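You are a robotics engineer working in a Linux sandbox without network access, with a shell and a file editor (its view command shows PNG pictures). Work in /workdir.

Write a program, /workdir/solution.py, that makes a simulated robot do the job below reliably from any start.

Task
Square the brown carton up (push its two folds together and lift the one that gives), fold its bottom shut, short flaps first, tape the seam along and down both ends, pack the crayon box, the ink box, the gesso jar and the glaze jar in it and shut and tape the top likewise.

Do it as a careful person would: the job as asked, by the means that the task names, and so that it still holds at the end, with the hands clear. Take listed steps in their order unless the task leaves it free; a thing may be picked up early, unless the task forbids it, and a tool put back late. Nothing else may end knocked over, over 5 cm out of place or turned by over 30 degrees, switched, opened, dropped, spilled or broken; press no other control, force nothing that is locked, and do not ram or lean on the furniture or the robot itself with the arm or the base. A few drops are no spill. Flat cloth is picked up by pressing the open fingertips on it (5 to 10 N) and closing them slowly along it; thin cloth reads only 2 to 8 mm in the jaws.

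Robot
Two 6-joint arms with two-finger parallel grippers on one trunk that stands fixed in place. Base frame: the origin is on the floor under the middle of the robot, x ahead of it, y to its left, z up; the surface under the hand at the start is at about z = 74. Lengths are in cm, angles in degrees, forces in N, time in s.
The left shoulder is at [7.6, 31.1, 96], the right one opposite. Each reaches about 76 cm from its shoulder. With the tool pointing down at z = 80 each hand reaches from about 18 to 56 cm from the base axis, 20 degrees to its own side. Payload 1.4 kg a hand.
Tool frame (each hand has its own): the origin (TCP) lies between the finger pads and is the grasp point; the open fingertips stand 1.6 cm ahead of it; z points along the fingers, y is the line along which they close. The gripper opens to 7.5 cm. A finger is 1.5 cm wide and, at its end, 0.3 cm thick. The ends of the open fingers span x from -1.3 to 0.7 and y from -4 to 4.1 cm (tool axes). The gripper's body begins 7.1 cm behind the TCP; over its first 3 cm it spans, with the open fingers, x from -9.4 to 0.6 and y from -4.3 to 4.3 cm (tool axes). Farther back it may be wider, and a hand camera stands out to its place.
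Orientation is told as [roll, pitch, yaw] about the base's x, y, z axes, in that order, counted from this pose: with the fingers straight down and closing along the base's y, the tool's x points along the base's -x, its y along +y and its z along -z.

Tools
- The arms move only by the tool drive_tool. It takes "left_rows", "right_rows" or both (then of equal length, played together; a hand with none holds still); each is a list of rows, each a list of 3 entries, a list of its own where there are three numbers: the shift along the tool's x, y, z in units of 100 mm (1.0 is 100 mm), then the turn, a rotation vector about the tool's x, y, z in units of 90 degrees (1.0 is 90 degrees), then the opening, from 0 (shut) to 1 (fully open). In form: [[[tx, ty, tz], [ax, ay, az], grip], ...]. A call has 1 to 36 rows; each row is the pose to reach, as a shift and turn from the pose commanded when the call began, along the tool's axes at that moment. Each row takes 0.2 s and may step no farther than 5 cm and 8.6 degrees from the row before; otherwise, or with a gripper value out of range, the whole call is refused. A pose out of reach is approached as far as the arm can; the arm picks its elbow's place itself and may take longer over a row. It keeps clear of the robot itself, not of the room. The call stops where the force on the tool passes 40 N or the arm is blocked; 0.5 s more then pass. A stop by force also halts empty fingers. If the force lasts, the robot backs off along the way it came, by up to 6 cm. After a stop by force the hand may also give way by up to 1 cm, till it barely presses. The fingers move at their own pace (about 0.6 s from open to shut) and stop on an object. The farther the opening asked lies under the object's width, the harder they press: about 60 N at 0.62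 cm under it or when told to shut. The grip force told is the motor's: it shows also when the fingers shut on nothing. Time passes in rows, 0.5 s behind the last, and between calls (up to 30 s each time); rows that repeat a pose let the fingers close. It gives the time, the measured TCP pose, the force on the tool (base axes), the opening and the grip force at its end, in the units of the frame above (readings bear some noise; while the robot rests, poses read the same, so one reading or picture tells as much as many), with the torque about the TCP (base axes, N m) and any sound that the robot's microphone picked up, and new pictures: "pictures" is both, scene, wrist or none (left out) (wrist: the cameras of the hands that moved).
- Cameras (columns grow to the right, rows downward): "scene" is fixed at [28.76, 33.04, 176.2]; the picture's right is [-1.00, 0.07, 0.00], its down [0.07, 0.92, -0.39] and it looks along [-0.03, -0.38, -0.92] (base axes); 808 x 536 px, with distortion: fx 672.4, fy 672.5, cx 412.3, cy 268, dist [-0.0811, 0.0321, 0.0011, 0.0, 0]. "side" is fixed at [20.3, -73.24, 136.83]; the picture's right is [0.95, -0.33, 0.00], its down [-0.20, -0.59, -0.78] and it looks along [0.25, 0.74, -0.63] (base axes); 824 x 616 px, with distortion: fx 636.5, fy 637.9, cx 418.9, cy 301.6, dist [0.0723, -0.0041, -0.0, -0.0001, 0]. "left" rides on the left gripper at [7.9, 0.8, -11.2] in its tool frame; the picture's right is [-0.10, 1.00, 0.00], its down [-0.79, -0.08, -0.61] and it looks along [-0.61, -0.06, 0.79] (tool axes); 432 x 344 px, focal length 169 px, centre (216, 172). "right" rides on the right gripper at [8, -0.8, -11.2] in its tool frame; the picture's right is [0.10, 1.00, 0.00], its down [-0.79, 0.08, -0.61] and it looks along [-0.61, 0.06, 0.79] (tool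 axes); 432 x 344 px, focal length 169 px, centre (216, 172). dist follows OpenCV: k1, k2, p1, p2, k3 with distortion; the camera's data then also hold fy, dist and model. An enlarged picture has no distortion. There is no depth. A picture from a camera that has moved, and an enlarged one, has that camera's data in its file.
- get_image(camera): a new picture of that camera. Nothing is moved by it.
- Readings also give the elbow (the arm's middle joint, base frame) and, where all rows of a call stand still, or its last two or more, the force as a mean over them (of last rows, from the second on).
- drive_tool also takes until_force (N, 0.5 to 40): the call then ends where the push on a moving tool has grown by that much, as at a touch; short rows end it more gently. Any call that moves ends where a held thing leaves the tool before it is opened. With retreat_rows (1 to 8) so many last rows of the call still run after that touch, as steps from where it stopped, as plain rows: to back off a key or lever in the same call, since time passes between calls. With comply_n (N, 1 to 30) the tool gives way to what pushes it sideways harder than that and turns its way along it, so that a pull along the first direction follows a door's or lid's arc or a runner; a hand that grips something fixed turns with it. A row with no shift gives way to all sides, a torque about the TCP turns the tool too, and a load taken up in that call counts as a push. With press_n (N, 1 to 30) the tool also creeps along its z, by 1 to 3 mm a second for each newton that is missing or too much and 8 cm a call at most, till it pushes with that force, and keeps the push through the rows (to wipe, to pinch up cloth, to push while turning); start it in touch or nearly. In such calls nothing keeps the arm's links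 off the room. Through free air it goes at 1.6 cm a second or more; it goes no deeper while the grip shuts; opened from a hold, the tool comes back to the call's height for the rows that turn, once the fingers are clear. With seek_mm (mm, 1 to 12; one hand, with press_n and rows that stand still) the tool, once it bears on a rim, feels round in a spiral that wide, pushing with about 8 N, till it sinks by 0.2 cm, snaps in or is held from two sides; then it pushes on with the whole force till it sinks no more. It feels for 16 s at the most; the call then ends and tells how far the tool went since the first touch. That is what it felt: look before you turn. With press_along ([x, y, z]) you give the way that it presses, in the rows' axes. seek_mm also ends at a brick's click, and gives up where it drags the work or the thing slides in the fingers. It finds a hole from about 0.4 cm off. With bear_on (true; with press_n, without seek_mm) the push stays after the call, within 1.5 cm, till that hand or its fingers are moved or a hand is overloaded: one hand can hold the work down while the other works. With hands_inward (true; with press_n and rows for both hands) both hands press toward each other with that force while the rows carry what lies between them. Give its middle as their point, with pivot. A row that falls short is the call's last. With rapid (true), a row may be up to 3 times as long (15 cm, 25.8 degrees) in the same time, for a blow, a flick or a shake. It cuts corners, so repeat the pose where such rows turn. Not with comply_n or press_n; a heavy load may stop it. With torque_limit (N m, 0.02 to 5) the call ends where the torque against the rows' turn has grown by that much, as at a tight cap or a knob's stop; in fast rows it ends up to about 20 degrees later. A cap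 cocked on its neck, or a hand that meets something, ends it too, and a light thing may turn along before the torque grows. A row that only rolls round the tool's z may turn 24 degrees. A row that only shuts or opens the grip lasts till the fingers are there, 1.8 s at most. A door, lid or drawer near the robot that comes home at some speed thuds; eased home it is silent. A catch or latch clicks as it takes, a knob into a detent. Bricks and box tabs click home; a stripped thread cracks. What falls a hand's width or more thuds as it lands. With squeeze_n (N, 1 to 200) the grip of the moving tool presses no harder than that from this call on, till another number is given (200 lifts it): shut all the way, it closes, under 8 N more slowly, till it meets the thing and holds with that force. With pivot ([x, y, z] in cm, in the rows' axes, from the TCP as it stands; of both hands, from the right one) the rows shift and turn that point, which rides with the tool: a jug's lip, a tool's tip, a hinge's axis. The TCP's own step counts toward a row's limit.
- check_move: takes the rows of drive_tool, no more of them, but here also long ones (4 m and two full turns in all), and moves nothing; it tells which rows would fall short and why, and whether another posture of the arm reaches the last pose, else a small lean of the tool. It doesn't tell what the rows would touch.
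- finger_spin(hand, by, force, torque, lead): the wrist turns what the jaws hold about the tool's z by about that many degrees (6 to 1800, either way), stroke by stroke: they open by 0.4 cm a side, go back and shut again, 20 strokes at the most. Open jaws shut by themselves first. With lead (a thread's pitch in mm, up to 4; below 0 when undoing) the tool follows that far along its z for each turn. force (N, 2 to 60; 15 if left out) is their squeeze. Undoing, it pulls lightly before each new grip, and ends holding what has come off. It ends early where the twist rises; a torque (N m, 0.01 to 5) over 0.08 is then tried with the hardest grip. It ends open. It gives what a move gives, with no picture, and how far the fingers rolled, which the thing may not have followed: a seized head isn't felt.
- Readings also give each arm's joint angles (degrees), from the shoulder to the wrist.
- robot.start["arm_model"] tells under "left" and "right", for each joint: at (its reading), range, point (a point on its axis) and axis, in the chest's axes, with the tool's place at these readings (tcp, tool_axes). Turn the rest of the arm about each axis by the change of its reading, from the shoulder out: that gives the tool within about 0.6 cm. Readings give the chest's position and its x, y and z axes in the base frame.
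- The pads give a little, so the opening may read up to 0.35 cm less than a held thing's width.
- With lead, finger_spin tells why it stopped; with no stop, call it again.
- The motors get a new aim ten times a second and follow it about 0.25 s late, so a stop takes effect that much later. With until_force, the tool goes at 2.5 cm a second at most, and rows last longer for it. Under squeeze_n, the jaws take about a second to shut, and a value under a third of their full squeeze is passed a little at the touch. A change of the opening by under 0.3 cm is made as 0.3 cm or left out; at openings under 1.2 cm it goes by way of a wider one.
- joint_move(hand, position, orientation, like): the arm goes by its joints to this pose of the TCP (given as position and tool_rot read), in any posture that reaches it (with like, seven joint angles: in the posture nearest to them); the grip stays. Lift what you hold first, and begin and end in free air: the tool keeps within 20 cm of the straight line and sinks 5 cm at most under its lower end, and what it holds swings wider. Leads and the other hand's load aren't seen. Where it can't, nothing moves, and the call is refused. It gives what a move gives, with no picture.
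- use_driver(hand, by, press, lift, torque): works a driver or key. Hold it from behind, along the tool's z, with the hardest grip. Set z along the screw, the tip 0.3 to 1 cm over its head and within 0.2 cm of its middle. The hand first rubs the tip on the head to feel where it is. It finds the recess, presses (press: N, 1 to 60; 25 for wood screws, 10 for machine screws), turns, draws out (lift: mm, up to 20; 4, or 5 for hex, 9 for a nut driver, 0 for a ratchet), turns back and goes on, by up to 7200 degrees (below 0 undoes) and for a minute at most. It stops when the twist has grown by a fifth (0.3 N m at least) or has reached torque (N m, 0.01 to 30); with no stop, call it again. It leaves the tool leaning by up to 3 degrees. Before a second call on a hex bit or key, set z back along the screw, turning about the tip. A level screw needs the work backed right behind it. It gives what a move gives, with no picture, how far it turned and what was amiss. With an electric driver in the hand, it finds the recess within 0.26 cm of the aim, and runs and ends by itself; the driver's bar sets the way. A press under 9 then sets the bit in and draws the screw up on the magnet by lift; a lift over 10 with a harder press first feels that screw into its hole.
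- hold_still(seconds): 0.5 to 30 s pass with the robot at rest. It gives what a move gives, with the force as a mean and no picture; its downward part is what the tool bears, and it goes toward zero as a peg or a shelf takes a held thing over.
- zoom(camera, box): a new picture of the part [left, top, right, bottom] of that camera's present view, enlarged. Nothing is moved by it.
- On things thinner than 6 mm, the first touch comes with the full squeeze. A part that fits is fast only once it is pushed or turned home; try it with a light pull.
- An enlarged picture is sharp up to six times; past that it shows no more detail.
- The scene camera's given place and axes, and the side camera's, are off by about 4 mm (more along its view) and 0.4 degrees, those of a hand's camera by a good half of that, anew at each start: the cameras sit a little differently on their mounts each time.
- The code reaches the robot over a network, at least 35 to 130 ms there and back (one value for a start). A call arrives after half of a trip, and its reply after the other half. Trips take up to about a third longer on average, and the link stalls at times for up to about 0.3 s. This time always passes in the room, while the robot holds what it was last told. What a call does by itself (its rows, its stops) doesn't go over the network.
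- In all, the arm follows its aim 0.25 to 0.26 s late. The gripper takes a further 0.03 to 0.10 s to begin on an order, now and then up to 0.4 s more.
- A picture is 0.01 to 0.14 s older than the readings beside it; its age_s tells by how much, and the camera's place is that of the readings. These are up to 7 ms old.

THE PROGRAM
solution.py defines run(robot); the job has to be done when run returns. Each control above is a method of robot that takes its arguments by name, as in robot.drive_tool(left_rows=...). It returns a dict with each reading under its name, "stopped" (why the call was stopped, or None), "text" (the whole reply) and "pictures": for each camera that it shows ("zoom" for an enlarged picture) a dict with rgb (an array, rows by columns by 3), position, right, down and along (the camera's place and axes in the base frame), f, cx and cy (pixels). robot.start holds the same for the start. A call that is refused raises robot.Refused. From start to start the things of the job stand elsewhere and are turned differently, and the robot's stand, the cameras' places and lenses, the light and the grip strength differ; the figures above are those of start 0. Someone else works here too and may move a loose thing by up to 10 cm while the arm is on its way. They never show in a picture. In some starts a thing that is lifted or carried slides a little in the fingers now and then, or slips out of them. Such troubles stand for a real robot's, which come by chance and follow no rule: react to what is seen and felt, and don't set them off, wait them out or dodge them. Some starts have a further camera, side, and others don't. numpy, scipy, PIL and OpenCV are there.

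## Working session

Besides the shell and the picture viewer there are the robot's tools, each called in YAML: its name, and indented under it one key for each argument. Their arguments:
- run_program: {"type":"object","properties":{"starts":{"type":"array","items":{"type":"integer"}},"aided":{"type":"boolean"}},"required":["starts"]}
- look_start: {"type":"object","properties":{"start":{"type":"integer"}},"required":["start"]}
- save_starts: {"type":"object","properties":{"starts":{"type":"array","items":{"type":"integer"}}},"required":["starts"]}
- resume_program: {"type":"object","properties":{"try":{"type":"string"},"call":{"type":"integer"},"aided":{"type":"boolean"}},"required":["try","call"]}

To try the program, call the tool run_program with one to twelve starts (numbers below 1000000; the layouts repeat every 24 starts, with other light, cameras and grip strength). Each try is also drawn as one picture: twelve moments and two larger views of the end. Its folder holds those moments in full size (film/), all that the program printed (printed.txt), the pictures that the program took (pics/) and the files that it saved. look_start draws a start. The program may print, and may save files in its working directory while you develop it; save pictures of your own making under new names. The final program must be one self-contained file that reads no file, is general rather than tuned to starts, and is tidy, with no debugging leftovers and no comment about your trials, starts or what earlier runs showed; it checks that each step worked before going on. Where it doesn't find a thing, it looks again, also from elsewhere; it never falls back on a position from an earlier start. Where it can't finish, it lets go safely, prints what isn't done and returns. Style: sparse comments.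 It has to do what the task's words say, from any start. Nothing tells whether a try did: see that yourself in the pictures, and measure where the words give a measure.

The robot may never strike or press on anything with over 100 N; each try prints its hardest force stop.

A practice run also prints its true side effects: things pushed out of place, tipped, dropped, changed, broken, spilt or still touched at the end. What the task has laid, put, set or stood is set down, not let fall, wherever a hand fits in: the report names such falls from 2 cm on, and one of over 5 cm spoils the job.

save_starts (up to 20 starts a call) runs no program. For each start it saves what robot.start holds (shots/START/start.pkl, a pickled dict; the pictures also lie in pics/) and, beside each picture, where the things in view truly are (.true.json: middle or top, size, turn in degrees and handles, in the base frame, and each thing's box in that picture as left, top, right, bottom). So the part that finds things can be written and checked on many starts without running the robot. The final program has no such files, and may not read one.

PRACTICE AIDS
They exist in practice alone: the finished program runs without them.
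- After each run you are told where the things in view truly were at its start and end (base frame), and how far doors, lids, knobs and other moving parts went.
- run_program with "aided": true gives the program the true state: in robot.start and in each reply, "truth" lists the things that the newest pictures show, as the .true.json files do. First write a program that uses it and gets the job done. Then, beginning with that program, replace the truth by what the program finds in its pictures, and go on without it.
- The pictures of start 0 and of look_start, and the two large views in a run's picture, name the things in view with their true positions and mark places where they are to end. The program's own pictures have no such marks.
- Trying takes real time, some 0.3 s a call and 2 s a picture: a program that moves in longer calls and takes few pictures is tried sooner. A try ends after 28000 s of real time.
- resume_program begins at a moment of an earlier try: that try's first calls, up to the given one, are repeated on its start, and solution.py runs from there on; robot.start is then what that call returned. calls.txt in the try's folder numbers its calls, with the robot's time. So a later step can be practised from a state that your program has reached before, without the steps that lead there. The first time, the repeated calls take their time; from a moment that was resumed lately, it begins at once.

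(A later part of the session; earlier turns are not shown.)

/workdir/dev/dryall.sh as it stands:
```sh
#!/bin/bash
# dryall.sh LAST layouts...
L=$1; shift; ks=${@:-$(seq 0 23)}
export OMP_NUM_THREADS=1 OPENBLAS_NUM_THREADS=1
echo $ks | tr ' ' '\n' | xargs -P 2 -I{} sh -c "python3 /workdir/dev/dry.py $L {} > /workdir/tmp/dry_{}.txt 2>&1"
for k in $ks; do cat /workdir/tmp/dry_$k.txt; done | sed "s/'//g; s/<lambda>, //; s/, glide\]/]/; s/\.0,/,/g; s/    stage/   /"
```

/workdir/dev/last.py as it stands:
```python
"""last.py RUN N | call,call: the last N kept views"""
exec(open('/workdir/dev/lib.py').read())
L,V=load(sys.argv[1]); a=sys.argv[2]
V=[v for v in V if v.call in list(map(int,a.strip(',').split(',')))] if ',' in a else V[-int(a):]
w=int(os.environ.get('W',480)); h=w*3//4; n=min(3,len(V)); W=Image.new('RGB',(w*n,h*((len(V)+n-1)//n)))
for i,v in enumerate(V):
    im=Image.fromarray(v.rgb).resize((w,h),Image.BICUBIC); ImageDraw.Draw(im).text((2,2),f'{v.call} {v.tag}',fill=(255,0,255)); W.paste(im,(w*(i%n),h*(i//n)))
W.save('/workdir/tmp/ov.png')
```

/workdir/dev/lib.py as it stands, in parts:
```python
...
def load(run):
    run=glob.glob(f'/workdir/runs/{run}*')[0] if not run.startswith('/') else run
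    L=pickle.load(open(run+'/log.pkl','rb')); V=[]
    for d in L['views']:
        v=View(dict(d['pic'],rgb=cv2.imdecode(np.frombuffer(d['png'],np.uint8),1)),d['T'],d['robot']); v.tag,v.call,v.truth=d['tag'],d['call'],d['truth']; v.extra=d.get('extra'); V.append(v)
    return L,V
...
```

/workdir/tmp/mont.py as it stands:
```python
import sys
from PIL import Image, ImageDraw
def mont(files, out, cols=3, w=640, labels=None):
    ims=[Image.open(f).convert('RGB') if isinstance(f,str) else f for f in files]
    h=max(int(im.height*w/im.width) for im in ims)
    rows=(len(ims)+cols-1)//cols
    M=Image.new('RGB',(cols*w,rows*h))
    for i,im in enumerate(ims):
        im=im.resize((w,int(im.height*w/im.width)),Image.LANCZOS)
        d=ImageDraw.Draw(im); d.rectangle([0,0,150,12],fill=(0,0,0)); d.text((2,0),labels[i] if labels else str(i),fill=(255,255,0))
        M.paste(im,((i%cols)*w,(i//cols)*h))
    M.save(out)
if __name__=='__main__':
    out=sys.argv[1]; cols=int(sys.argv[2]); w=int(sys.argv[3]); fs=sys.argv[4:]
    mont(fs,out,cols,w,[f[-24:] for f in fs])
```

```bash
cd /workdir && grep -h '\. tilt' runs/056*/notes.txt | awk '{print $5}' | tr '\n' ' '; python3 - <<'EOF'
exec(open('/workdir/dev/lib.py').read())
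import zlib
L,V=load('056_start44')
for r in L['log']:
    if 'out of reach' in r['text']: print(r['call'],[l for l in r['text'].split('\n') if 'reach' in l], r['right_joint angles'],r['left_joint angles']); break
for s in (36,37,38,39,44,45,46,66):
    m=pickle.load(open(f'runs/056_start{s}/log.pkl','rb'))['marks']; j=pickle.loads(zlib.decompress(m[1][1]))[3]
    c=np.argwhere(j['mat']); print(s,'mat y',c[:,1].min()-80,c[:,1].max()-80,'x',c[:,0].min()+15,c[:,0].max()+15,'gun',j['gun'][3]['x'][:3])
EOF
python3 dev/last.py 056_start37 485,486,530,548,549,562; dev/dryall.sh 18 21 22 | grep -v '^\['
```

```text
10 20 10 35 10 20 20 35 10 20 10 28 10 20 10 35 42 42 10 20 10 35 42 42 10 20 10 42 42 42 10 20 10 35 42 42 10 20 10 20 10 20 10 20 10 20 10 28 10 20 10 28 188 ['right hand out of reach, approached as far as the arm can: row 6 (row 6: the arm would meet the other arm; short by 0.4 cm and 0.0 degrees)'] [82.3, 5.5, 0.0, 113.1, -4.9, 155.6, -28.5] [32.3, 40.4, 0.0, 67.3, 50.2, 46.1, -29.3]
36 mat y -59 16 x 28 65 gun [ 54.7 -52.2  -5.6]
37 mat y -51 21 x 29 65 gun [ 50.1  -44.75   0.4 ]
38 mat y -47 26 x 37 73 gun [ 68.6 -43.   -3.6]
39 mat y -46 26 x 28 65 gun [ 49.6  -39.95  -0.2 ]
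44 mat y -48 26 x 28 64 gun [ 50.95 -43.5   -4.2 ]
45 mat y -57 10 x 38 73 gun [ 67.7 -51.6  -2.2]
46 mat y -48 26 x 33 69 gun [ 56.3 -42.4   0.6]
66 mat y -46 25 x 39 74 gun [ 58.65 -41.55  -2.  ]
  TROUBLE 6 a pose is out of reach of the right arm
21 calls 56 time 151 cpu 2 [[46,-18,0],[46,-20,45]]
    1 take the folds 0.1 [-4, 22, 35]
    1 gess -0.0 [square]
Traceback (most recent call last):
  File "/workdir/dev/dry.py", line 73, in <module>
    STEPS[j.stage][1](j)
    ~~~~~~~~~~~~~~~~~^^^
  File "/workdir/src/k_job.py", line 67, in seal
    self.achieve(self.tape, self.seam_taped)
    ~~~~~~~~~~~~^^^^^^^^^^^^^^^^^^^^^^^^^^^^
  File "/workdir/dev/dry.py", line 60, in <lambda>
    j.achieve=lambda act,done,*k:(act(),j.inspect() if tip in done.__qualname__ else done())
                                  ~~~^^
  File "/workdir/src/i_tape.py", line 133, in tape
    y = probe(self, set_roller, roller, roller_is, low)
        ^^^^^
NameError: name probe is not defined. Did you mean: pose?
```

View /workdir/tmp/ov.png

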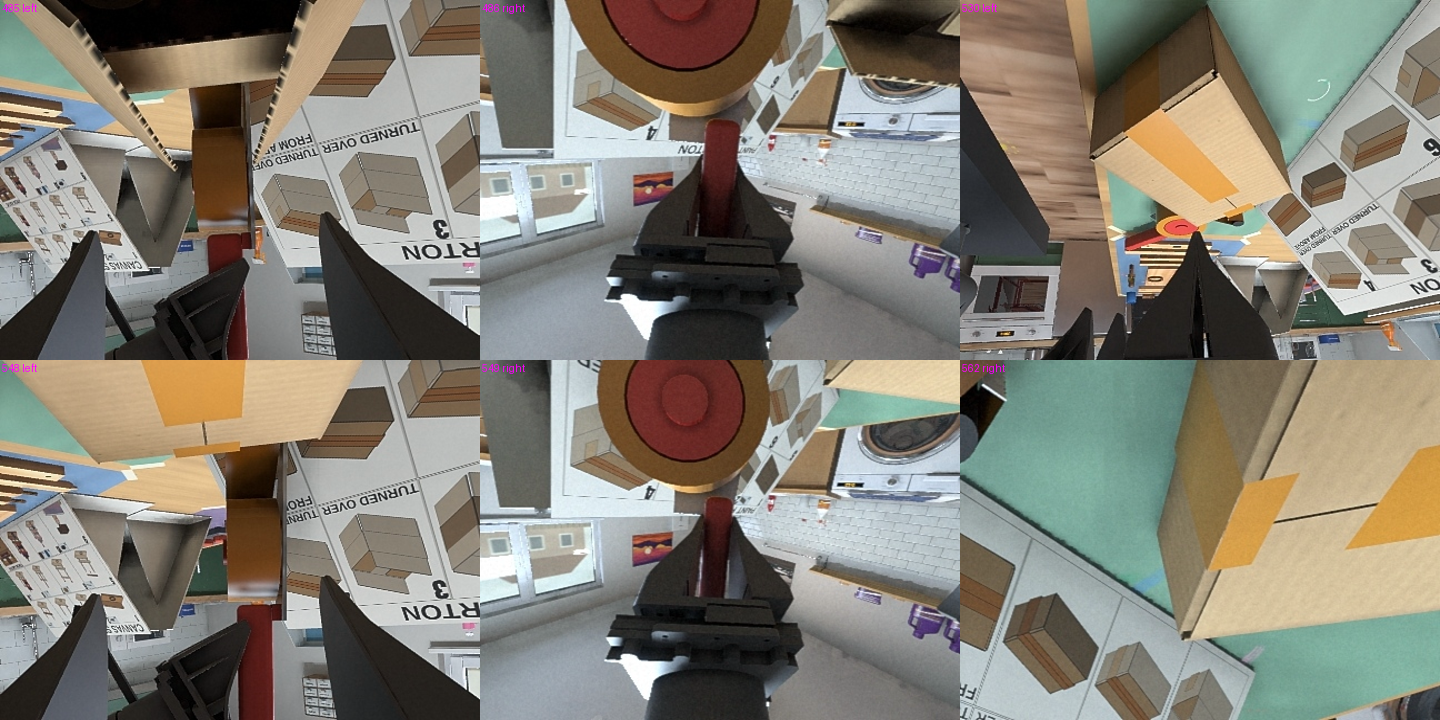

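```bash
cd /workdir; wc -l src/*.py dev/*; cat src/a_geometry.py src/b_view.py
```

```text
   228 src/a_geometry.py
   229 src/b_view.py
   178 src/c_rig.py
   108 src/d_calibrate.py
   134 src/e_things.py
   206 src/f_bench.py
   212 src/g_fold.py
   122 src/h_hold.py
   189 src/i_tape.py
   109 src/j_pack.py
   106 src/k_job.py
    34 dev/body.py
   134 dev/bot.py
    36 dev/cam.py
    76 dev/dry.py
     6 dev/dryall.sh
    18 dev/e1.py
    27 dev/e10.py
    18 dev/e11.py
     7 dev/e12.py
    13 dev/e13.py
    15 dev/e2.py
     9 dev/e3.py
    55 dev/e4.py
    33 dev/e5.py
    25 dev/e6.py
    35 dev/e7.py
    38 dev/e8.py
    24 dev/e9.py
     6 dev/ed.py
   141 dev/extra.py
    17 dev/h_step.py
    10 dev/harvest.py
     3 dev/key.sh
   119 dev/kin.py
     8 dev/last.py
     6 dev/lg.py
    31 dev/lib.py
    34 dev/mk.py
    11 dev/mk2.py
     3 dev/nt.sh
    15 dev/off.py
    17 dev/ov.py
   136 dev/tail.py
    16 dev/x1.py
  2997 total
"""Squares up a carton, tapes its bottom, packs the paint kit in it and tapes the top.

Lengths are in cm, angles in degrees, forces in N. Poses are 4 x 4 matrices in the base frame,
as the cameras see it once arms and cameras have been calibrated against each other.
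"""
from copy import deepcopy
from itertools import product

import cv2
import numpy as np
from scipy import ndimage
from scipy.spatial.transform import Rotation

EX, EY, EZ = np.eye(3)
ZERO = np.zeros(3)
DOWN = np.diag([-1.0, 1.0, -1.0])
SIGN = {'left': 1.0, 'right': -1.0}
OTHER = {'left': 'right', 'right': 'left'}


class Trouble(Exception):
    """A step did not go as planned."""


# ---------------------------------------------------------------- geometry

def norm(v):
    return np.linalg.norm(v, axis=-1)


def unit(v):
    return np.asarray(v, float) / norm(v)[..., None]


def sin(a):
    return np.sin(np.radians(a))


def cos(a):
    return np.cos(np.radians(a))


def bearing(v):
    return np.degrees(np.arctan2(v[1], v[0]))


def wrap(a, period=360.0):
    return (a + period / 2) % period - period / 2


def rot(axis, angle=1.0):
    return cv2.Rodrigues(np.asarray(axis, float) * np.radians(angle))[0]


def rotvec(R):
    return np.degrees(Rotation.from_matrix(R).as_rotvec())


def pose(p=(0, 0, 0), R=np.eye(3)):
    T = np.eye(4)
    T[:3, :3], T[:3, 3] = R, p
    return T


def level(p, yaw=0.0):
    return pose(p, rot(EZ, yaw))


def nudge(x):
    return pose(x[:3], rot(x[3:]))


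def inv(T):
    return pose(-T[:3, :3].T @ T[:3, 3], T[:3, :3].T)


def at(T, p):
    return np.asarray(p, float) @ T[:3, :3].T + T[:3, 3]


def moved(T, shift):
    return pose(T[:3, 3] + shift, T[:3, :3])


def apart(A, B):
    """The distance and the turn between two poses."""
    trace = np.trace(A[:3, :3].T @ B[:3, :3])
    return norm(A[:3, 3] - B[:3, 3]), np.degrees(np.arccos(np.clip((trace - 1) / 2, -1, 1)))


def blend(A, B, s):
    return pose(A[:3, 3] * (1 - s) + B[:3, 3] * s, A[:3, :3] @ rot(rotvec(A[:3, :3].T @ B[:3, :3]), s))


def axes(z, x):
    z = unit(z)
    x = unit(x - z * np.dot(x, z))
    return np.column_stack([x, np.cross(z, x), z])


def tool(p, yaw=0.0, pitch=0.0, roll=0.0, twist=0.0, point=(0, 0, 0)):
    """The tool with its `point` at p; from straight down, pitch points it ahead and roll to the left."""
    R = rot(EZ, yaw) @ rot(EY, -pitch) @ rot(EX, roll) @ DOWN @ rot(EZ, twist)
    return pose(p - R @ point, R)


def carried(T, balls):
    return np.column_stack([at(T, balls[:, :3]), balls[:, 3]])


def beads(a, b, radius, count):
    return np.column_stack([np.linspace(a, b, count), np.full(count, radius)])


def ball_gap(A, B):
    return (norm(A[:, None, :3] - B[None, :, :3]) - A[:, None, 3] - B[None, :, 3]).min()


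class Block:
    """A box to keep clear of."""

    def __init__(self, T, low, high):
        self.back, self.low, self.high = inv(T), np.array(low, float), np.array(high, float)

    def gap(self, balls):
        P = at(self.back, balls[:, :3])
        out = np.maximum(self.low - P, P - self.high)
        return (norm(np.maximum(out, 0)) + np.minimum(out.max(1), 0) - balls[:, 3]).min()


# ---------------------------------------------------------------- arms

FINGER = np.array([(0, 0.15, 1.1, 0.55), (-0.6, 0.4, -0.6, 1.0), (-0.8, 0.7, -2.6, 1.3), (-3.0, 0.7, -2.8, 1.2),
                   (-1.0, 1.2, -5.2, 1.6), (-5.0, 1.0, -4.8, 1.5), (-8.2, 1.2, -6.2, 1.7)])
PALM = np.array([(x, y, -8.2, 2.0) for x in (-7.6, -4.4, -1.2) for y in (-2.6, 2.6)]
                + [(-4.4, 0, -12, 3.2), (-4.4, 0, -16.6, 3.8), (8.5, 0, -12, 2.4), (5, 0, -13.2, 1.2), (1.5, 0, -14, 1.2)])
SPAN = 7.5
TIP = np.array([0, 0, 1.6])


def hand_balls(grip):
    finger = FINGER + [0, grip * SPAN / 2, 0, 0]
    return np.vstack([finger, finger * [1, -1, 1, 1], PALM])


class Arm:
    """Kinematics, softness and calibration of one arm. Joints: turn, shoulder, elbow, pitch, swing, roll."""
    UPPER, FORE, BEND, WRIST, HAND, OFFSET = 26.4, 25.22, 13.76, 7.39, 16.64, 4.39
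    LOW = np.array([-148.0, -88, 24, -88, 2, -118])
    HIGH = np.array([173.0, 118, 175, 88, 178, 118])
    # Degrees per N m: what the motors give, and what gives behind them without showing in the readings.
    GIVE = np.degrees(1 / np.array([350, 350, 350, 13.5, 13.5, 10]))
    FLEX = np.array([0, 0.04, 0.04, 0.25, 0.75, 1.0])

    def __init__(self, side):
        self.sign = -SIGN[side]
        self.base = np.array([6.0, 30.0 * SIGN[side], 96.0])
        self.calibrate(np.zeros(18))

    def calibrate(self, x):
        self.offsets, self.mount = x[:6], nudge(x[6:12])
        self.stand = pose(self.base) @ nudge(x[12:]) @ pose(-self.base)

    def links(self, q):
        """A point on each joint's axis, those axes and the tool, for an ideal arm."""
        s, turned = self.sign, rot(EZ, self.sign * q[0])
        pitched = turned @ rot(EY, q[1] + q[2] + q[3])
        shoulder = self.base + 2.0 * turned[:, 0]
        elbow = shoulder + self.UPPER * turned @ rot(EY, q[1])[:, 2]
        wrist = elbow + self.FORE * turned @ rot(EY, q[1] + q[2] - self.BEND)[:, 2]
        swing = wrist + self.WRIST * pitched[:, 2]
        R = pitched @ rot(EX, s * (q[4] - 90)) @ rot(EZ, s * q[5])
        return (np.array([self.base, shoulder, elbow, wrist, swing, swing]),
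                np.array([s * EZ, *[turned[:, 1]] * 3, s * pitched[:, 0], s * R[:, 2]]),
                pose(swing + R @ [self.OFFSET, 0, self.HAND], R))

    def ideal_joints(self, T):
        s, R = self.sign, T[:3, :3]
        v = T[:3, 3] - R @ [self.OFFSET, 0, self.HAND] - self.base
        M = rot(EZ, -bearing(v)) @ R
        pitch = 110 + wrap(bearing([M[2, 2], M[0, 2]]) - 110)
        out, up = norm(v[:2]) - 2.0 - self.WRIST * sin(pitch), v[2] - self.WRIST * cos(pitch)
        stretch = (out ** 2 + up ** 2 - self.UPPER ** 2 - self.FORE ** 2) / (2 * self.UPPER * self.FORE)
        knee = np.degrees(np.arccos(np.clip(stretch, -1, 1)))
        shoulder = bearing([up, out]) - bearing([self.UPPER + self.FORE * cos(knee), self.FORE * sin(knee)])
        elbow = knee + self.BEND - 100 * max(stretch - 1, 0)
        swing = 90 - s * np.degrees(np.arcsin(np.clip(M[1, 2], -1, 1)))
        return np.array([s * bearing(v), shoulder, elbow, pitch - shoulder - elbow, swing, s * bearing([M[1, 1], M[1, 0]])])

    def joints(self, T):
        return self.ideal_joints(inv(self.stand) @ T)

    def place(self, q):
        return self.stand @ self.links(q)[2]

    def sag(self, q):
        P, A, T = self.links(q)
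        masses = [(1.0, (P[1] + P[2]) / 2, 2), (1.0, (P[2] + P[3]) / 2, 3), (0.5, P[4], 4), (0.9, at(T, [-3, 0, -10]), 6)]
        lever = sum(kg * (p - P) * (np.arange(6) < above)[:, None] for kg, p, above in masses)
        return self.FLEX * 0.0981 * (A[:, 1] * lever[:, 0] - A[:, 0] * lever[:, 1])

    def to_readings(self, T):
        q = self.joints(T)
        return self.links(q - self.offsets - self.sag(q))[2]

    def from_readings(self, T, command=None):
        q = self.ideal_joints(T)
        strain = 0 if command is None else (q - self.ideal_joints(command)) * self.FLEX / self.GIVE
        return self.place(q + self.offsets + self.sag(q + self.offsets) + strain)

    def pushing(self, T, *loads):
        """The aim under which the tool stands at T while it exerts each (force, point of the tool)."""
        q = self.joints(T)
        P, A, U = self.links(q)
        torque = sum((A * np.cross(at(U, point) - P, force)).sum(1) for force, point in loads) / 100
        return self.place(q + (self.GIVE + self.FLEX) * torque)

    def margin(self, q):
        return min(np.minimum(a - self.LOW, self.HIGH - a).min() for a in (q, q - self.offsets))

    def balls(self, q, grip=0.0, load=None):
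        """Hand, load, forearm and, as the last five, the upper arm."""
        P, _, T = self.links(q)
        hand = hand_balls(grip) if load is None else np.vstack([hand_balls(grip), load])
        return carried(self.stand, np.vstack([carried(T, hand), beads(P[4], P[3], 4.2, 3), beads(P[3], P[2], 4.2, 6)[1:],
                                              beads(P[2], P[1], 4.8, 6)[1:]]))


# ---------------------------------------------------------------- pictures

# Ranges of hue (degrees), saturation and value.
COLOURS = {'card': ((24, 46), (60, 190), (25, 300)), 'mat': ((105, 180), (25, 140), (40, 300)),
           'blue': ((198, 268), (30, 300), (20, 300)), 'red': ((-40, 14), (45, 300), (25, 300)),
           'yellow': ((38, 64), (120, 300), (90, 300)), 'white': ((-99, 400), (-99, 32), (195, 300)),
           'tape': ((20, 44), (110, 300), (20, 300)), 'dark': ((-99, 400), (-99, 300), (-99, 105)),
           'pale': ((-99, 400), (-99, 60), (70, 300))}


class View:
    """A picture with its camera, and the balls that stand for the robot in it."""

    def __init__(self, picture, T=None, robot=np.zeros((0, 4))):
        self.picture, self.robot = picture, robot
        self.rgb = np.ascontiguousarray(picture['rgb'], np.uint8)
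        self.size = np.array(self.rgb.shape[1::-1])
        self.T = pose(picture['position'], axes(picture['along'], np.array(picture['right']))) if T is None else T
        self.eye = self.T[:3, 3]
        self.K = np.array([[picture['f'], 0, picture['cx'] - 0.5], [0, picture.get('fy', picture['f']), picture['cy'] - 0.5], [0, 0, 1]])
        self.dist = np.array(picture.get('dist', np.zeros(5)), float)
        self.cache = {}

    def at(self, T):
        return View(self.picture, T, self.robot)

    def scale(self, p):
        return self.K[0, 0] / norm(p - self.eye)

    def pixels(self, P):
        Q = (np.asarray(P) - self.eye) @ self.T[:3, :3]
        depth = np.maximum(Q[..., 2], 1e-3)
        x, y = Q[..., 0] / depth, Q[..., 1] / depth
        if self.dist.any():
            k1, k2, p1, p2, k3 = self.dist
            r2 = np.minimum(x * x + y * y, 1.5)
            gain = 1 + r2 * (k1 + r2 * (k2 + r2 * k3))
            x, y = x * gain + 2 * p1 * x * y + p2 * (r2 + 2 * x * x), y * gain + p1 * (r2 + 2 * y * y) + 2 * p2 * x * y
        return np.stack([x * self.K[0, 0] + self.K[0, 2], y * self.K[1, 1] + self.K[1, 2]], -1)

    def rays(self, uv):
        """Directions in the camera's own axes."""
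        flat = cv2.undistortPoints(np.asarray(uv, float).reshape(-1, 1, 2), self.K, self.dist).reshape(-1, 2)
        return unit(np.column_stack([flat, np.ones(len(flat))]))

    def unhidden(self):
        """1 where the robot does not cover the picture."""
        if 'unhidden' not in self.cache:
            width, height = self.size // 4
            rays = self.rays(np.mgrid[:height, :width][::-1].reshape(2, -1).T * 4 + 1.5) @ self.T[:3, :3].T
            to = self.robot[:, :3] - self.eye
            far = norm(to) > self.robot[:, 3] + 2.5
            limit = np.sqrt(1 - ((self.robot[far, 3] + 0.3) / norm(to[far])) ** 2)
            free = (rays @ unit(to[far]).T < limit).all(1).reshape(height, width)
            self.cache['unhidden'] = cv2.resize(free.astype(np.float32), tuple(self.size))
        return self.cache['unhidden']

    def colour(self, name):
        """From -1 to 1: how well each pixel has that colour; 0 where the robot is in the way."""
        if name not in self.cache:
            hsv = cv2.cvtColor(cv2.GaussianBlur(self.rgb, (0, 0), 1.0), cv2.COLOR_RGB2HSV).astype(np.float32)
            hsv[..., 0] = (2 * hsv[..., 0] + 60) % 360 - 60
            low, high = np.array(COLOURS[name], np.float32).T
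            depth = np.minimum(hsv - low, high - hsv) / np.float32([4, 12, 12])
            self.cache[name] = np.clip(depth.min(2), -1, 1) * self.unhidden()
        return self.cache[name]

    def edges(self, blur):
        """Edges as the cosine and sine of twice their direction, spread by `blur` pixels."""
        if 'edges' not in self.cache:
            smooth = cv2.GaussianBlur(self.rgb.astype(np.float32), (0, 0), 1.1)
            dx, dy = cv2.Sobel(smooth, -1, 1, 0), cv2.Sobel(smooth, -1, 0, 1)
            channel = (dx ** 2 + dy ** 2).argmax(2)[..., None]
            dx, dy = (np.take_along_axis(d, channel, 2)[..., 0] for d in (dx, dy))
            strength, angle = cv2.cartToPolar(dx, dy)
            ridge = cv2.Canny(np.int16(4 * dx), np.int16(4 * dy), 20, 40, L2gradient=True) > 0
            weight = ridge * strength ** 2 / (strength ** 2 + 22 ** 2) / np.maximum(abs(np.cos(angle)), abs(np.sin(angle)))
            self.cache['edges'] = -np.dstack([np.cos(2 * angle), np.sin(2 * angle)]) * (weight * self.unhidden())[..., None]
        blur = max(1.0, round(2 * blur) / 2)
        if blur not in self.cache:
            spread = cv2.GaussianBlur(self.cache['edges'], (0, 0), blur) * (2.5 * blur)
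            self.cache[blur] = (spread / (1 + norm(spread) ** 4)[..., None] ** 0.25).astype(np.float32)
        return self.cache[blur]

    def sample(self, layer, P):
        return cv2.remap(layer, self.pixels(P).astype(np.float32), None, cv2.INTER_LINEAR)


class Solid:
    """A convex prism with points strewn along its edges and over its ends."""

    def __init__(self, outline, z0, z1, colour, step):
        A = np.array(outline, float)
        D = np.roll(A, -1, 0) - A
        out = unit(np.column_stack([D[:, 1], -D[:, 0], np.zeros(len(A))]))
        self.planes = np.vstack([np.column_stack([out, -(out[:, :2] * A).sum(1)]), [0, 0, 1, -z1], [0, 0, -1, z0]])
        lines = [(np.r_[a, z], np.r_[d, 0]) for a, d in zip(A, D) for z in (z0, z1)]
        if len(A) == 4:
            lines += [(np.r_[a, z0], (z1 - z0) * EZ) for a in A]
        edges = [(a + s * d, unit(d)) for a, d in lines for n in [round(norm(d) / step + 0.1)] for s in (np.arange(n) + 0.5) / n]
        self.edges, self.along = np.array(edges).transpose(1, 0, 2)
        low, high = A.min(0), A.max(0)
        counts = np.ceil((high - low) / (2 * step)).astype(int)
        grid = low + (high - low) * (np.array(list(np.ndindex(*counts))) + 0.5) / counts
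        grid = grid[(grid @ self.planes[:-2, :2].T + self.planes[:-2, 3] < -0.1).all(1)]
        self.faces = np.array([np.r_[p, z] for p in grid for z in (z0, z1)] if colour else []).reshape(-1, 3)
        self.colour = colour


def slab(low, high, colour, step):
    return Solid([low[:2], (high[0], low[1]), high[:2], (low[0], high[1])], low[2], high[2], colour, step)


def drum(middle, radius, z0, z1, colour, step):
    turns = np.linspace(0, 360, max(8, round(6 * radius / step)), endpoint=False)
    return Solid(np.array(middle) + radius * np.column_stack([cos(turns), sin(turns)]), z0, z1, colour, step)


class Shape:
    """Placed solids, to be compared with pictures."""

    def __init__(self, parts, screens=()):
        self.edges = np.vstack([at(T, solid.edges) for solid, T in parts])
        self.along = np.vstack([solid.along @ T[:3, :3].T for solid, T in parts])
        self.faces = np.vstack([at(T, solid.faces) for solid, T in parts])
        self.colours = np.array([solid.colour for solid, _ in parts for _ in solid.faces])
        planes = [solid.planes @ inv(T) for solid, T in [*parts, *screens]]
        self.planes, self.firsts = np.vstack(planes), np.cumsum([0] + [len(p) for p in planes[:-1]])
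        self.middle = self.edges.mean(0)

    def gap(self, balls):
        outside = self.planes[:, :3] @ balls[:, :3].T + self.planes[:, 3:]
        return (np.maximum.reduceat(outside, self.firsts) - balls[:, 3]).min()

    def visible(self, P, eye):
        outside = self.planes[:, :3] @ P.T + self.planes[:, 3:] + 0.04
        rate = self.planes[:, :3] @ (eye - P).T
        reach = -outside / np.where(rate == 0, 1e-9, rate)
        enter = np.maximum.reduceat(np.where(rate < 0, reach, 0), self.firsts)
        leave = np.minimum.reduceat(np.where(rate >= 0, reach, 1), self.firsts)
        return (np.maximum(enter, 0) >= np.minimum(leave, 1)).all(0)

    def matches(self, view, blur, shifts):
        """The edge points in sight, how much of an edge each stands for, and for each shift how well each is matched."""
        seen = self.visible(self.edges, view.eye)
        P, scale = self.edges[seen], view.scale(self.middle)
        if not len(P):
            return P, np.zeros(0), np.zeros((len(shifts), 0)), np.zeros((len(shifts), 0))
        run = (view.pixels(P + 0.01 * self.along[seen]) - view.pixels(P)) / (0.01 * scale)
        angle = 2 * np.arctan2(run[:, 1], run[:, 0])
        found = view.sample(view.edges(blur * scale), P + shifts[:, None])
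        return (P, np.minimum(1, 1.5 * norm(run)), found[..., 0] * np.cos(angle) + found[..., 1] * np.sin(angle),
                view.sample(view.unhidden(), P + shifts[:, None]))

    def compare(self, view, blur, shifts=np.zeros((1, 3))):
        """For each shift: the match of edges, that of colours, and the share of the shape that is in sight."""
        _, weight, match, sight = self.matches(view, blur, shifts)
        colour, seen = np.zeros(len(shifts)), self.visible(self.faces, view.eye)
        for name in set(self.colours[seen]):
            P = self.faces[seen & (self.colours == name)]
            colour = colour + view.sample(view.colour(name), P + shifts[:, None]).sum(1) / len(self.faces)
        return np.array([match @ weight / len(self.edges), colour, sight @ weight / len(self.edges)])

    def explains(self, views):
        """The length of the pictures' edges that it accounts for, each counted once, less what it wrongly expects."""
        total = 0.0
        for view in views:
            P, _, match, sight = self.matches(view, 0.25, np.zeros((1, 3)))
            uv = view.pixels(P) / view.scale(self.middle)
            total += ((match - 0.3 * sight) / np.maximum(1 - norm(uv[:, None] - uv), 0).sum(1)).sum()
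        return total

    def score(self, views, blur, shifts=np.zeros((1, 3))):
        return sum([1, 0.5, -0.15] @ self.compare(view, blur, shifts) * min(1, view.scale(self.middle) / 7) for view in views)

    def quality(self, views):
        """The share of the edges in sight that is found, likewise of the colour, and how much is in sight."""
        edge, colour, sight = sum(self.compare(view, 0.15)[:, 0] for view in views)
        return edge / max(sight, 1e-3), colour / max(sight, 1e-3), sight


def clearest(shape, views, count):
    worth = lambda view: shape.compare(view, 0.4)[2, 0] * min(view.scale(shape.middle), 9) * unit(view.eye - shape.middle)[2]
    return sorted(views, key=worth, reverse=True)[:count]


def sweep(build, guess, views, reach, turn, turn_step):
    """The best place (x, y, yaw, ...) on a grid round the guess."""
    line = np.arange(-round(reach / 0.7), round(reach / 0.7) + 1) * 0.7
    shifts = np.array([(x, y, 0) for x in line for y in line if x * x + y * y <= (reach + 0.5) ** 2])
    best = (-np.inf, None)
    for yaw in np.arange(-round(turn / turn_step), round(turn / turn_step) + 1) * turn_step:
        x = np.array(guess, float)
        x[2] += yaw
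        scores = build(x).score(views, 0.5, shifts)
        x[:2] += shifts[scores.argmax(), :2]
        best = max(best, (scores.max(), x), key=lambda entry: entry[0])
    return best[1]


def refine(build, guess, views, steps, blurs=(0.4, 0.2, 0.1)):
    """Climbs to the best match, one parameter at a time; a step of 0 leaves a parameter alone."""
    x = np.array(guess, float)
    for blur in blurs:
        best = build(x).score(views, blur)[0]
        for size in (blur, blur / 2):
            for _ in range(5):
                before = best
                for move in np.diag(np.array(steps, float) * size)[np.flatnonzero(steps)]:
                    for trial in (x + move, x - move):
                        score = build(trial).score(views, blur)[0]
                        if score > best:
                            best, x = score, trial
                            break
                if best == before:
                    break
    return x


def colour_plan(views, name, z):
    """How far the views agree on a colour at height z, on a grid of 1 cm. Also gives the grid's points."""
    X, Y = np.mgrid[15:95, -80:50]
    P = np.dstack([X, Y, np.full(X.shape, z)])
    steep = [np.clip(-unit(P - view.eye)[..., 2], 0, 1) ** 2 for view in views]
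    votes = sum(view.sample(view.colour(name), P) * w for view, w in zip(views, steep))
    voters = sum(view.sample(view.unhidden(), P) * w for view, w in zip(views, steep))
    return (votes + voters) / 2 / (voters + 0.1), P[..., :2]
```

```bash
cd /workdir; cat src/c_rig.py src/d_calibrate.py
```

```text
# ---------------------------------------------------------------- moving and looking

TRUNK = [Block(np.eye(4), [-8, -46, 0], [16.4, 46, 86]), Block(np.eye(4), [-8, -3.5, 0], [-1.5, 3.5, 200])]
PARK = {'left': tool([22, 58, 100], 40, 20), 'right': tool([22, -55, 100], -40, 20)}


def spaced(last, stations, cm, deg):
    """Steps of at most that size from the hands' last poses through the stations."""
    steps = []
    for station in stations:
        count = int((np.array([apart(last[side], T) for side, T in station.items()]) / [cm, deg]).max()) + 1
        steps += [{side: blend(last[side], T, (i + 1) / count) for side, T in station.items()} for i in range(count)]
        last = station
    return steps


class Rig:
    """The robot, spoken to in calibrated poses."""

    def __init__(self, robot):
        self.robot, self.now = robot, robot.start
        self.arm = {side: Arm(side) for side in SIGN}
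        self.sent = {side: self.reading(side) for side in SIGN}
        self.grip = {side: min(1.0, self.width(side) / SPAN) for side in SIGN}
        self.load, self.weight, self.aims = dict.fromkeys(SIGN), dict.fromkeys(SIGN, (ZERO, ZERO)), {}
        self.adrift, self.stop = set(), {}
        self.lens = {camera: View(robot.start['pictures'][camera]) for camera in ('scene', *SIGN)}
        self.mount = {side: inv(self.sent[side]) @ self.lens[side].T for side in SIGN}
        self.scene_error = np.eye(4)
        self.heard = ''

    def reading(self, side):
        R = Rotation.from_euler('xyz', self.now[side + '_tool_rot'], degrees=True).as_matrix()
        return pose(self.now[side + '_position'], R @ DOWN)

    def tcp(self, side):
        return self.arm[side].from_readings(self.reading(side), self.sent[side])

    def aim(self, side):
        return self.aims[side] if side in self.aims else self.tcp(side)

    def width(self, side):
        return self.now[side + '_grip_width']

    def balls(self, side, loaded=True):
        arm = self.arm[side]
        return arm.balls(arm.joints(self.tcp(side)), min(1.0, self.width(side) / SPAN), self.load[side] if loaded else None)

    def play(self, steps, **options):
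        """Sends the hands through their poses, a step to a row, bearing what they carry."""
        told = [{side: self.arm[side].to_readings(self.arm[side].pushing(T, self.weight[side])) for side, T in step.items()} for step in steps]
        told, self.heard = spaced(self.sent, told, 4.9, 8.5), ''
        while told:
            batch, told = told[:36], told[36:]
            rows = {side + '_rows': [[(D[:3, 3] / 10).tolist(), (rotvec(D[:3, :3]) / 90).tolist(), float(self.grip[side])]
                                     for D in (inv(self.sent[side]) @ step[side] for step in batch)] for side in batch[0]}
            try:
                self.now = self.robot.drive_tool(pictures='none', **rows, **options)
            except self.robot.Refused as refusal:
                raise Trouble(f'a move was refused: {refusal}')
            self.heard += str(self.now.get('heard') or '')
            self.stop.update({side: self.tcp(side) for side in SIGN if self.now['stopped'] or self.width(side) > 1})
            if self.now['stopped'] or 'out of reach' in self.now['text']:
                self.sent.update({side: self.reading(side) for side in batch[0]})
                self.aims.update({side: self.tcp(side) for side in batch[0]})
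                self.adrift = set(SIGN)
                raise Trouble(f'a move was cut short: {self.now["stopped"] or "out of reach"}')
            self.sent.update(batch[-1])
        self.aims.update(steps[-1])

    def glide(self, *stations, cm=2.5, deg=6.0, rest=0, **options):
        """Straight moves through the stations, each a pose for one hand or both."""
        for station in stations:
            for side, T in station.items():
                if self.arm[side].margin(self.arm[side].joints(T)) < 0:
                    raise Trouble(f'a pose is out of reach of the {side} arm')
        steps = spaced({side: self.aim(side) for side in SIGN}, stations, cm, deg)
        self.play(steps + steps[-1:] * rest, **options)

    def settle(self, poses, points, within=0.07):
        """Corrects the aims until each hand's point stands where its pose has it. Returns the corrections."""
        trims = dict.fromkeys(poses, ZERO)
        for _ in range(6):
            self.glide({side: moved(T, trims[side]) for side, T in poses.items()}, cm=1.0, rest=1)
            misses = {side: at(T, points[side]) - at(self.tcp(side), points[side]) for side, T in poses.items()}
            if all(abs(miss[2]) < within and norm(miss) < 3 * within for miss in misses.values()):
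                break
            trims = {side: np.clip(trims[side] + 0.8 * misses[side], -1.2, 1.2) for side in poses}
        return trims

    def jaws(self, side, grip, **options):
        self.grip[side] = grip
        self.play([{side: self.aim(side)}] * 2, **options)
        return self.width(side)

    def wait(self, seconds):
        self.now = self.robot.hold_still(seconds=seconds)

    def clearance(self, side, q, blocks, other=None, grip=None, load=None):
        balls = self.arm[side].balls(q, self.grip[side] if grip is None else grip, self.load[side] if load is None else load)
        gaps = [block.gap(balls) for block in blocks] + [block.gap(balls[:-5]) - 1 for block in TRUNK]
        return min(gaps + ([] if other is None else [ball_gap(balls, other) - 1.5]))

    def route(self, side, start, goal, blocks):
        """Postures that lead round the blocks and the other arm."""
        arm, other = self.arm[side], self.balls(OTHER[side]) + [0, 0, 0, 3.5]
        room = lambda q: self.clearance(side, q, blocks, other)
        ends = [(q, room(q)) for q in (start, goal)]
        need = lambda q: min([3.0] + [gap - 0.3 + 0.06 * norm(q - end) for end, gap in ends])

        def free(a, b):
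            shares = np.linspace(0, 1, int(abs(b - a).max() / 2.5) + 2)[1:]
            return all(room(q) >= need(q) for q in a + np.outer(shares, b - a))

        if free(start, goal):
            return [start, goal]
        random, trees = np.random.default_rng(0), ([[start]], [[goal]])
        for attempt in range(1500):
            tree, far = trees[attempt % 2], trees[1 - attempt % 2]
            q = start + (goal - start) * random.random() + random.normal(size=6) * min(45, 10 + attempt / 4)
            branch = min(tree, key=lambda b: norm(b[-1] - q))
            q = branch[-1] + (q - branch[-1]) * min(1, 40 / norm(q - branch[-1]))
            if arm.margin(q) > 5 and free(branch[-1], q):
                tree.append(branch + [q])
                link = min(far, key=lambda b: norm(b[-1] - q))
                if free(q, link[-1]):
                    way = (tree[-1] + link[::-1])[::1 if attempt % 2 == 0 else -1]
                    short, i = way[:1], 0
                    while i < len(way) - 1:
                        i = next(j for j in range(len(way) - 1, i, -1) if j == i + 1 or free(way[i], way[j]))
                        short.append(way[i])
                    return short
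        raise Trouble(f'the {side} arm finds no free way')

    def travel(self, side, T, blocks, cm=3.8, deg=7.5):
        arm = self.arm[side]
        if arm.margin(arm.joints(T)) < 0:
            raise Trouble(f'a pose is out of reach of the {side} arm')
        way = self.route(side, arm.joints(self.aim(side)), arm.joints(T), blocks)
        path = []
        for a, b in zip(way, way[1:]):
            probe = [arm.place(q) for q in np.linspace(a, b, 11)]
            count = int(10 * (np.array([apart(A, B) for A, B in zip(probe, probe[1:])]) / [cm, deg]).max()) + 1
            path += [arm.place(q) for q in np.linspace(a, b, count + 1)[1:]]
        self.play([{side: T} for T in path + path[-1:]])
        if side in self.adrift:
            self.anchor(side)

    def anchor(self, side):
        """After a stop the pose that the arm was last told is unknown; an absolute move sets it anew."""
        T = self.sent[side]
        angles = Rotation.from_matrix(T[:3, :3] @ DOWN).as_euler('xyz', degrees=True)
        try:
            self.now = self.robot.joint_move(hand=side, position=T[:3, 3].tolist(), orientation=angles.tolist(),
                                             like=list(self.now[side + '_joint angles']))
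            self.adrift.discard(side)
        except self.robot.Refused:
            pass

    def camera_pose(self, camera):
        if camera == 'scene':
            return self.lens[camera].T @ self.scene_error
        return self.tcp(camera) @ self.mount[camera] @ self.arm[camera].mount

    def view(self, camera, target=None, radius=None):
        """A new picture; with a target, enlarged to that radius round it."""
        T = self.camera_pose(camera)
        if target is None:
            picture = self.robot.get_image(camera=camera)['pictures'][camera]
        else:
            whole = self.lens[camera].at(T)
            half = np.clip(radius * whole.scale(target) / whole.size[1], 0.08, 0.5) * whole.size
            middle = np.clip(whole.pixels(target), half, whole.size - half)
            box = np.r_[middle - half, middle + half].astype(int).tolist()
            picture = self.robot.zoom(camera=camera, box=box)['pictures']['zoom']
        return View(picture, T, np.vstack([self.balls(side, False) for side in SIGN]))


# ---------------------------------------------------------------- calibration

# Varied postures from which the hand cameras see the table.
POSTURES = {
    'left': [(30, 11, 105, 45, 108, 15), (36, 4, 101, 42, 96, -29), (5, -9, 109, 66, 56, -72), (15, 14, 88, 45, 58, -93),
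             (17, 17, 113, 34, 64, -88), (-7, -7, 147, 24, 37, -106), (73, 22, 83, 48, 117, -78), (69, 8, 86, 67, 101, -106),
             (18, 24, 76, 59, 52, 42), (1, 24, 68, 62, 57, 66), (45, 30, 94, 30, 77, 73)],
    'right': [(8, 18, 113, 59, 118, 16), (-34, 4, 136, 6, 65, 33), (-18, 12, 125, -4, 83, 11), (-47, -17, 114, 72, 44, -13),
              (0, -25, 137, 23, 86, 55), (15, 7, 78, 70, 112, 106), (37, 51, 51, 69, 124, 93), (7, 13, 123, -5, 95, 104),
              (30, 44, 54, 65, 84, -36), (35, 38, 82, 45, 83, -80), (-12, 0, 96, 56, 49, -81)]}
# Expected errors: joint offsets, camera mount and stand of each arm, then the scene camera.
ARM_SPREAD = [1.5, 1.5, 1.5, 3, 3, 4] + [0.15] * 6 + [0.6, 0.6, 0.3, 0.3, 0.3, 0.01]
SPREAD = np.array(ARM_SPREAD * 2 + [0.3, 0.3, 0.5, 0.25, 0.25, 0.25])
OWN_FINGERS = np.array([(0.5, 0.41), (0.61, 0.62), (0.72, 0.7), (0.72, 0.84), (0.65, 1), (0.35, 1), (0.29, 0.84), (0.29, 0.68), (0.39, 0.62)])


def features(view, on_hand):
    mask = np.full(view.rgb.shape[:2], 255, np.uint8)
    if on_hand:
        cv2.fillPoly(mask, [(OWN_FINGERS * view.size).astype(np.int32)], 0)
    keys, marks = cv2.SIFT_create(contrastThreshold=0.02).detectAndCompute(cv2.cvtColor(view.rgb, cv2.COLOR_RGB2GRAY), mask)
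    if len(keys) < 2:
        return np.zeros((2, 3)), np.zeros((2, 128)), np.zeros(2)
    sizes = np.degrees([key.size / view.K[0, 0] for key in keys])
    return view.rays(np.array([key.pt for key in keys]) - 0.25), np.sqrt(marks / marks.sum(1, keepdims=True)), sizes


def matches(shots):
    """For each feature seen twice: both pictures, both rays and the noise to expect."""
    found, pairs = [features(view, camera in SIGN) for camera, view in shots], []
    for i, j in product(range(len(shots)), repeat=2):
        if j < i and norm(shots[i][1].eye - shots[j][1].eye) > 4:
            (rays_i, marks_i, sizes_i), (rays_j, marks_j, sizes_j) = found[i], found[j]
            likeness = marks_i @ marks_j.T
            best = likeness.argmax(1)
            second, first = np.sqrt(np.maximum(2 - 2 * np.partition(likeness, -2)[:, -2:], 0)).T
            good = np.flatnonzero((first < 0.75 * second) & (likeness.argmax(0)[best] == np.arange(len(best))))
            if len(good) >= 6:
                pairs.append((np.full(len(good), i), np.full(len(good), j), rays_i[good], rays_j[best[good]],
                              0.06 + 0.02 * np.maximum(sizes_i[good], sizes_j[best[good]])))
    if not pairs:
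        raise Trouble('the cameras have nothing in common to calibrate by')
    return [np.concatenate(column) for column in zip(*pairs)]


def miss(A, B, rays_a, rays_b):
    """By what angle each pair of rays fails to meet."""
    a, b = np.einsum('nij,nj->ni', A[:, :3, :3], rays_a), np.einsum('nij,nj->ni', B[:, :3, :3], rays_b)
    across = unit(B[:, :3, 3] - A[:, :3, 3])
    na, nb = np.cross(across, a), np.cross(across, b)
    return np.degrees((na * b).sum(1) / np.sqrt(norm(na) ** 2 + norm(nb) ** 2 + 1e-3))


def adjust(cameras, pairs):
    """The errors under which most rays meet, and how many do. `cameras` gives the pictures' poses for given errors."""
    x, step = np.zeros(len(SPREAD)), 1e-3
    C = cameras(x)
    near = abs(miss(C[pairs[0]], C[pairs[1]], pairs[2], pairs[3])) < 9
    i, j, rays_i, rays_j, noise = (column[near] for column in pairs)
    nudges, rows = [nudge(d * step) for d in np.eye(6)], np.arange(len(i))
    for scale in np.repeat([2, 0.6, 0.2, 0.1], 4):
        C = cameras(x)
        error = miss(C[i], C[j], rays_i, rays_j)
        by_camera = np.zeros((len(i), len(C), 6))
        for k, N in enumerate(nudges):
            by_camera[rows, i, k] = miss((C @ N)[i], C[j], rays_i, rays_j) - error
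            by_camera[rows, j, k] = miss(C[i], (C @ N)[j], rays_i, rays_j) - error
        changes = [np.linalg.inv(C) @ cameras(x + d * step) for d in np.eye(len(x))]
        by_error = np.array([np.column_stack([D[:, :3, 3], rotvec(D[:, :3, :3])]).ravel() for D in changes])
        J = by_camera.reshape(len(i), -1) @ by_error.T / step ** 2
        spread = np.maximum(noise, scale)
        weight = 0.3 / (spread * (1 + (error / spread) ** 2)) ** 2
        x = x - np.linalg.solve(J.T @ (J * weight[:, None]) + np.diag(SPREAD ** -2), J.T @ (weight * error) + x / SPREAD ** 2)
    C = cameras(x)
    return x, int((abs(miss(C[i], C[j], rays_i, rays_j)) < 2 * noise).sum())


def calibrate(rig, blocks):
    """Finds the errors of arms and cameras from features seen in several pictures. Returns the corrected views."""
    shots, readings = [], []
    rig.grip = dict.fromkeys(SIGN, 0.0)
    for side in SIGN:
        rig.travel(side, PARK[side], blocks)
    for side in SIGN:
        for T in [rig.arm[side].place(np.array(q, float)) for q in POSTURES[side]]:
            rig.travel(side, T, blocks)
            shots.append((side, rig.view(side)))
            readings.append(rig.reading(side))
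        rig.travel(side, PARK[side], blocks)
    shots += [('scene', rig.view('scene')), ('scene', rig.view('scene', np.array([52, -12, 76]), 36))]
    seen = [(side, rig.arm[side].ideal_joints(T)) for (side, _), T in zip(shots, readings)]
    seen = [(side, q + rig.arm[side].sag(q)) for side, q in seen]

    def cameras(x):
        for side, part in zip(SIGN, (x[:18], x[18:36])):
            rig.arm[side].calibrate(part)
        rig.scene_error = nudge(x[36:])
        hands = [rig.arm[side].place(q + rig.arm[side].offsets) @ rig.mount[side] @ rig.arm[side].mount for side, q in seen]
        return np.array(hands + [rig.camera_pose('scene')] * 2)

    x, agreeing = adjust(cameras, matches(shots))
    rig.aims.clear()
    if agreeing < 300:
        raise Trouble('arms and cameras could not be calibrated')
    return [View(view.picture, T, carried(T @ inv(view.T), view.robot) if camera in SIGN else view.robot)
            for (camera, view), T in zip(shots, cameras(x))]
```

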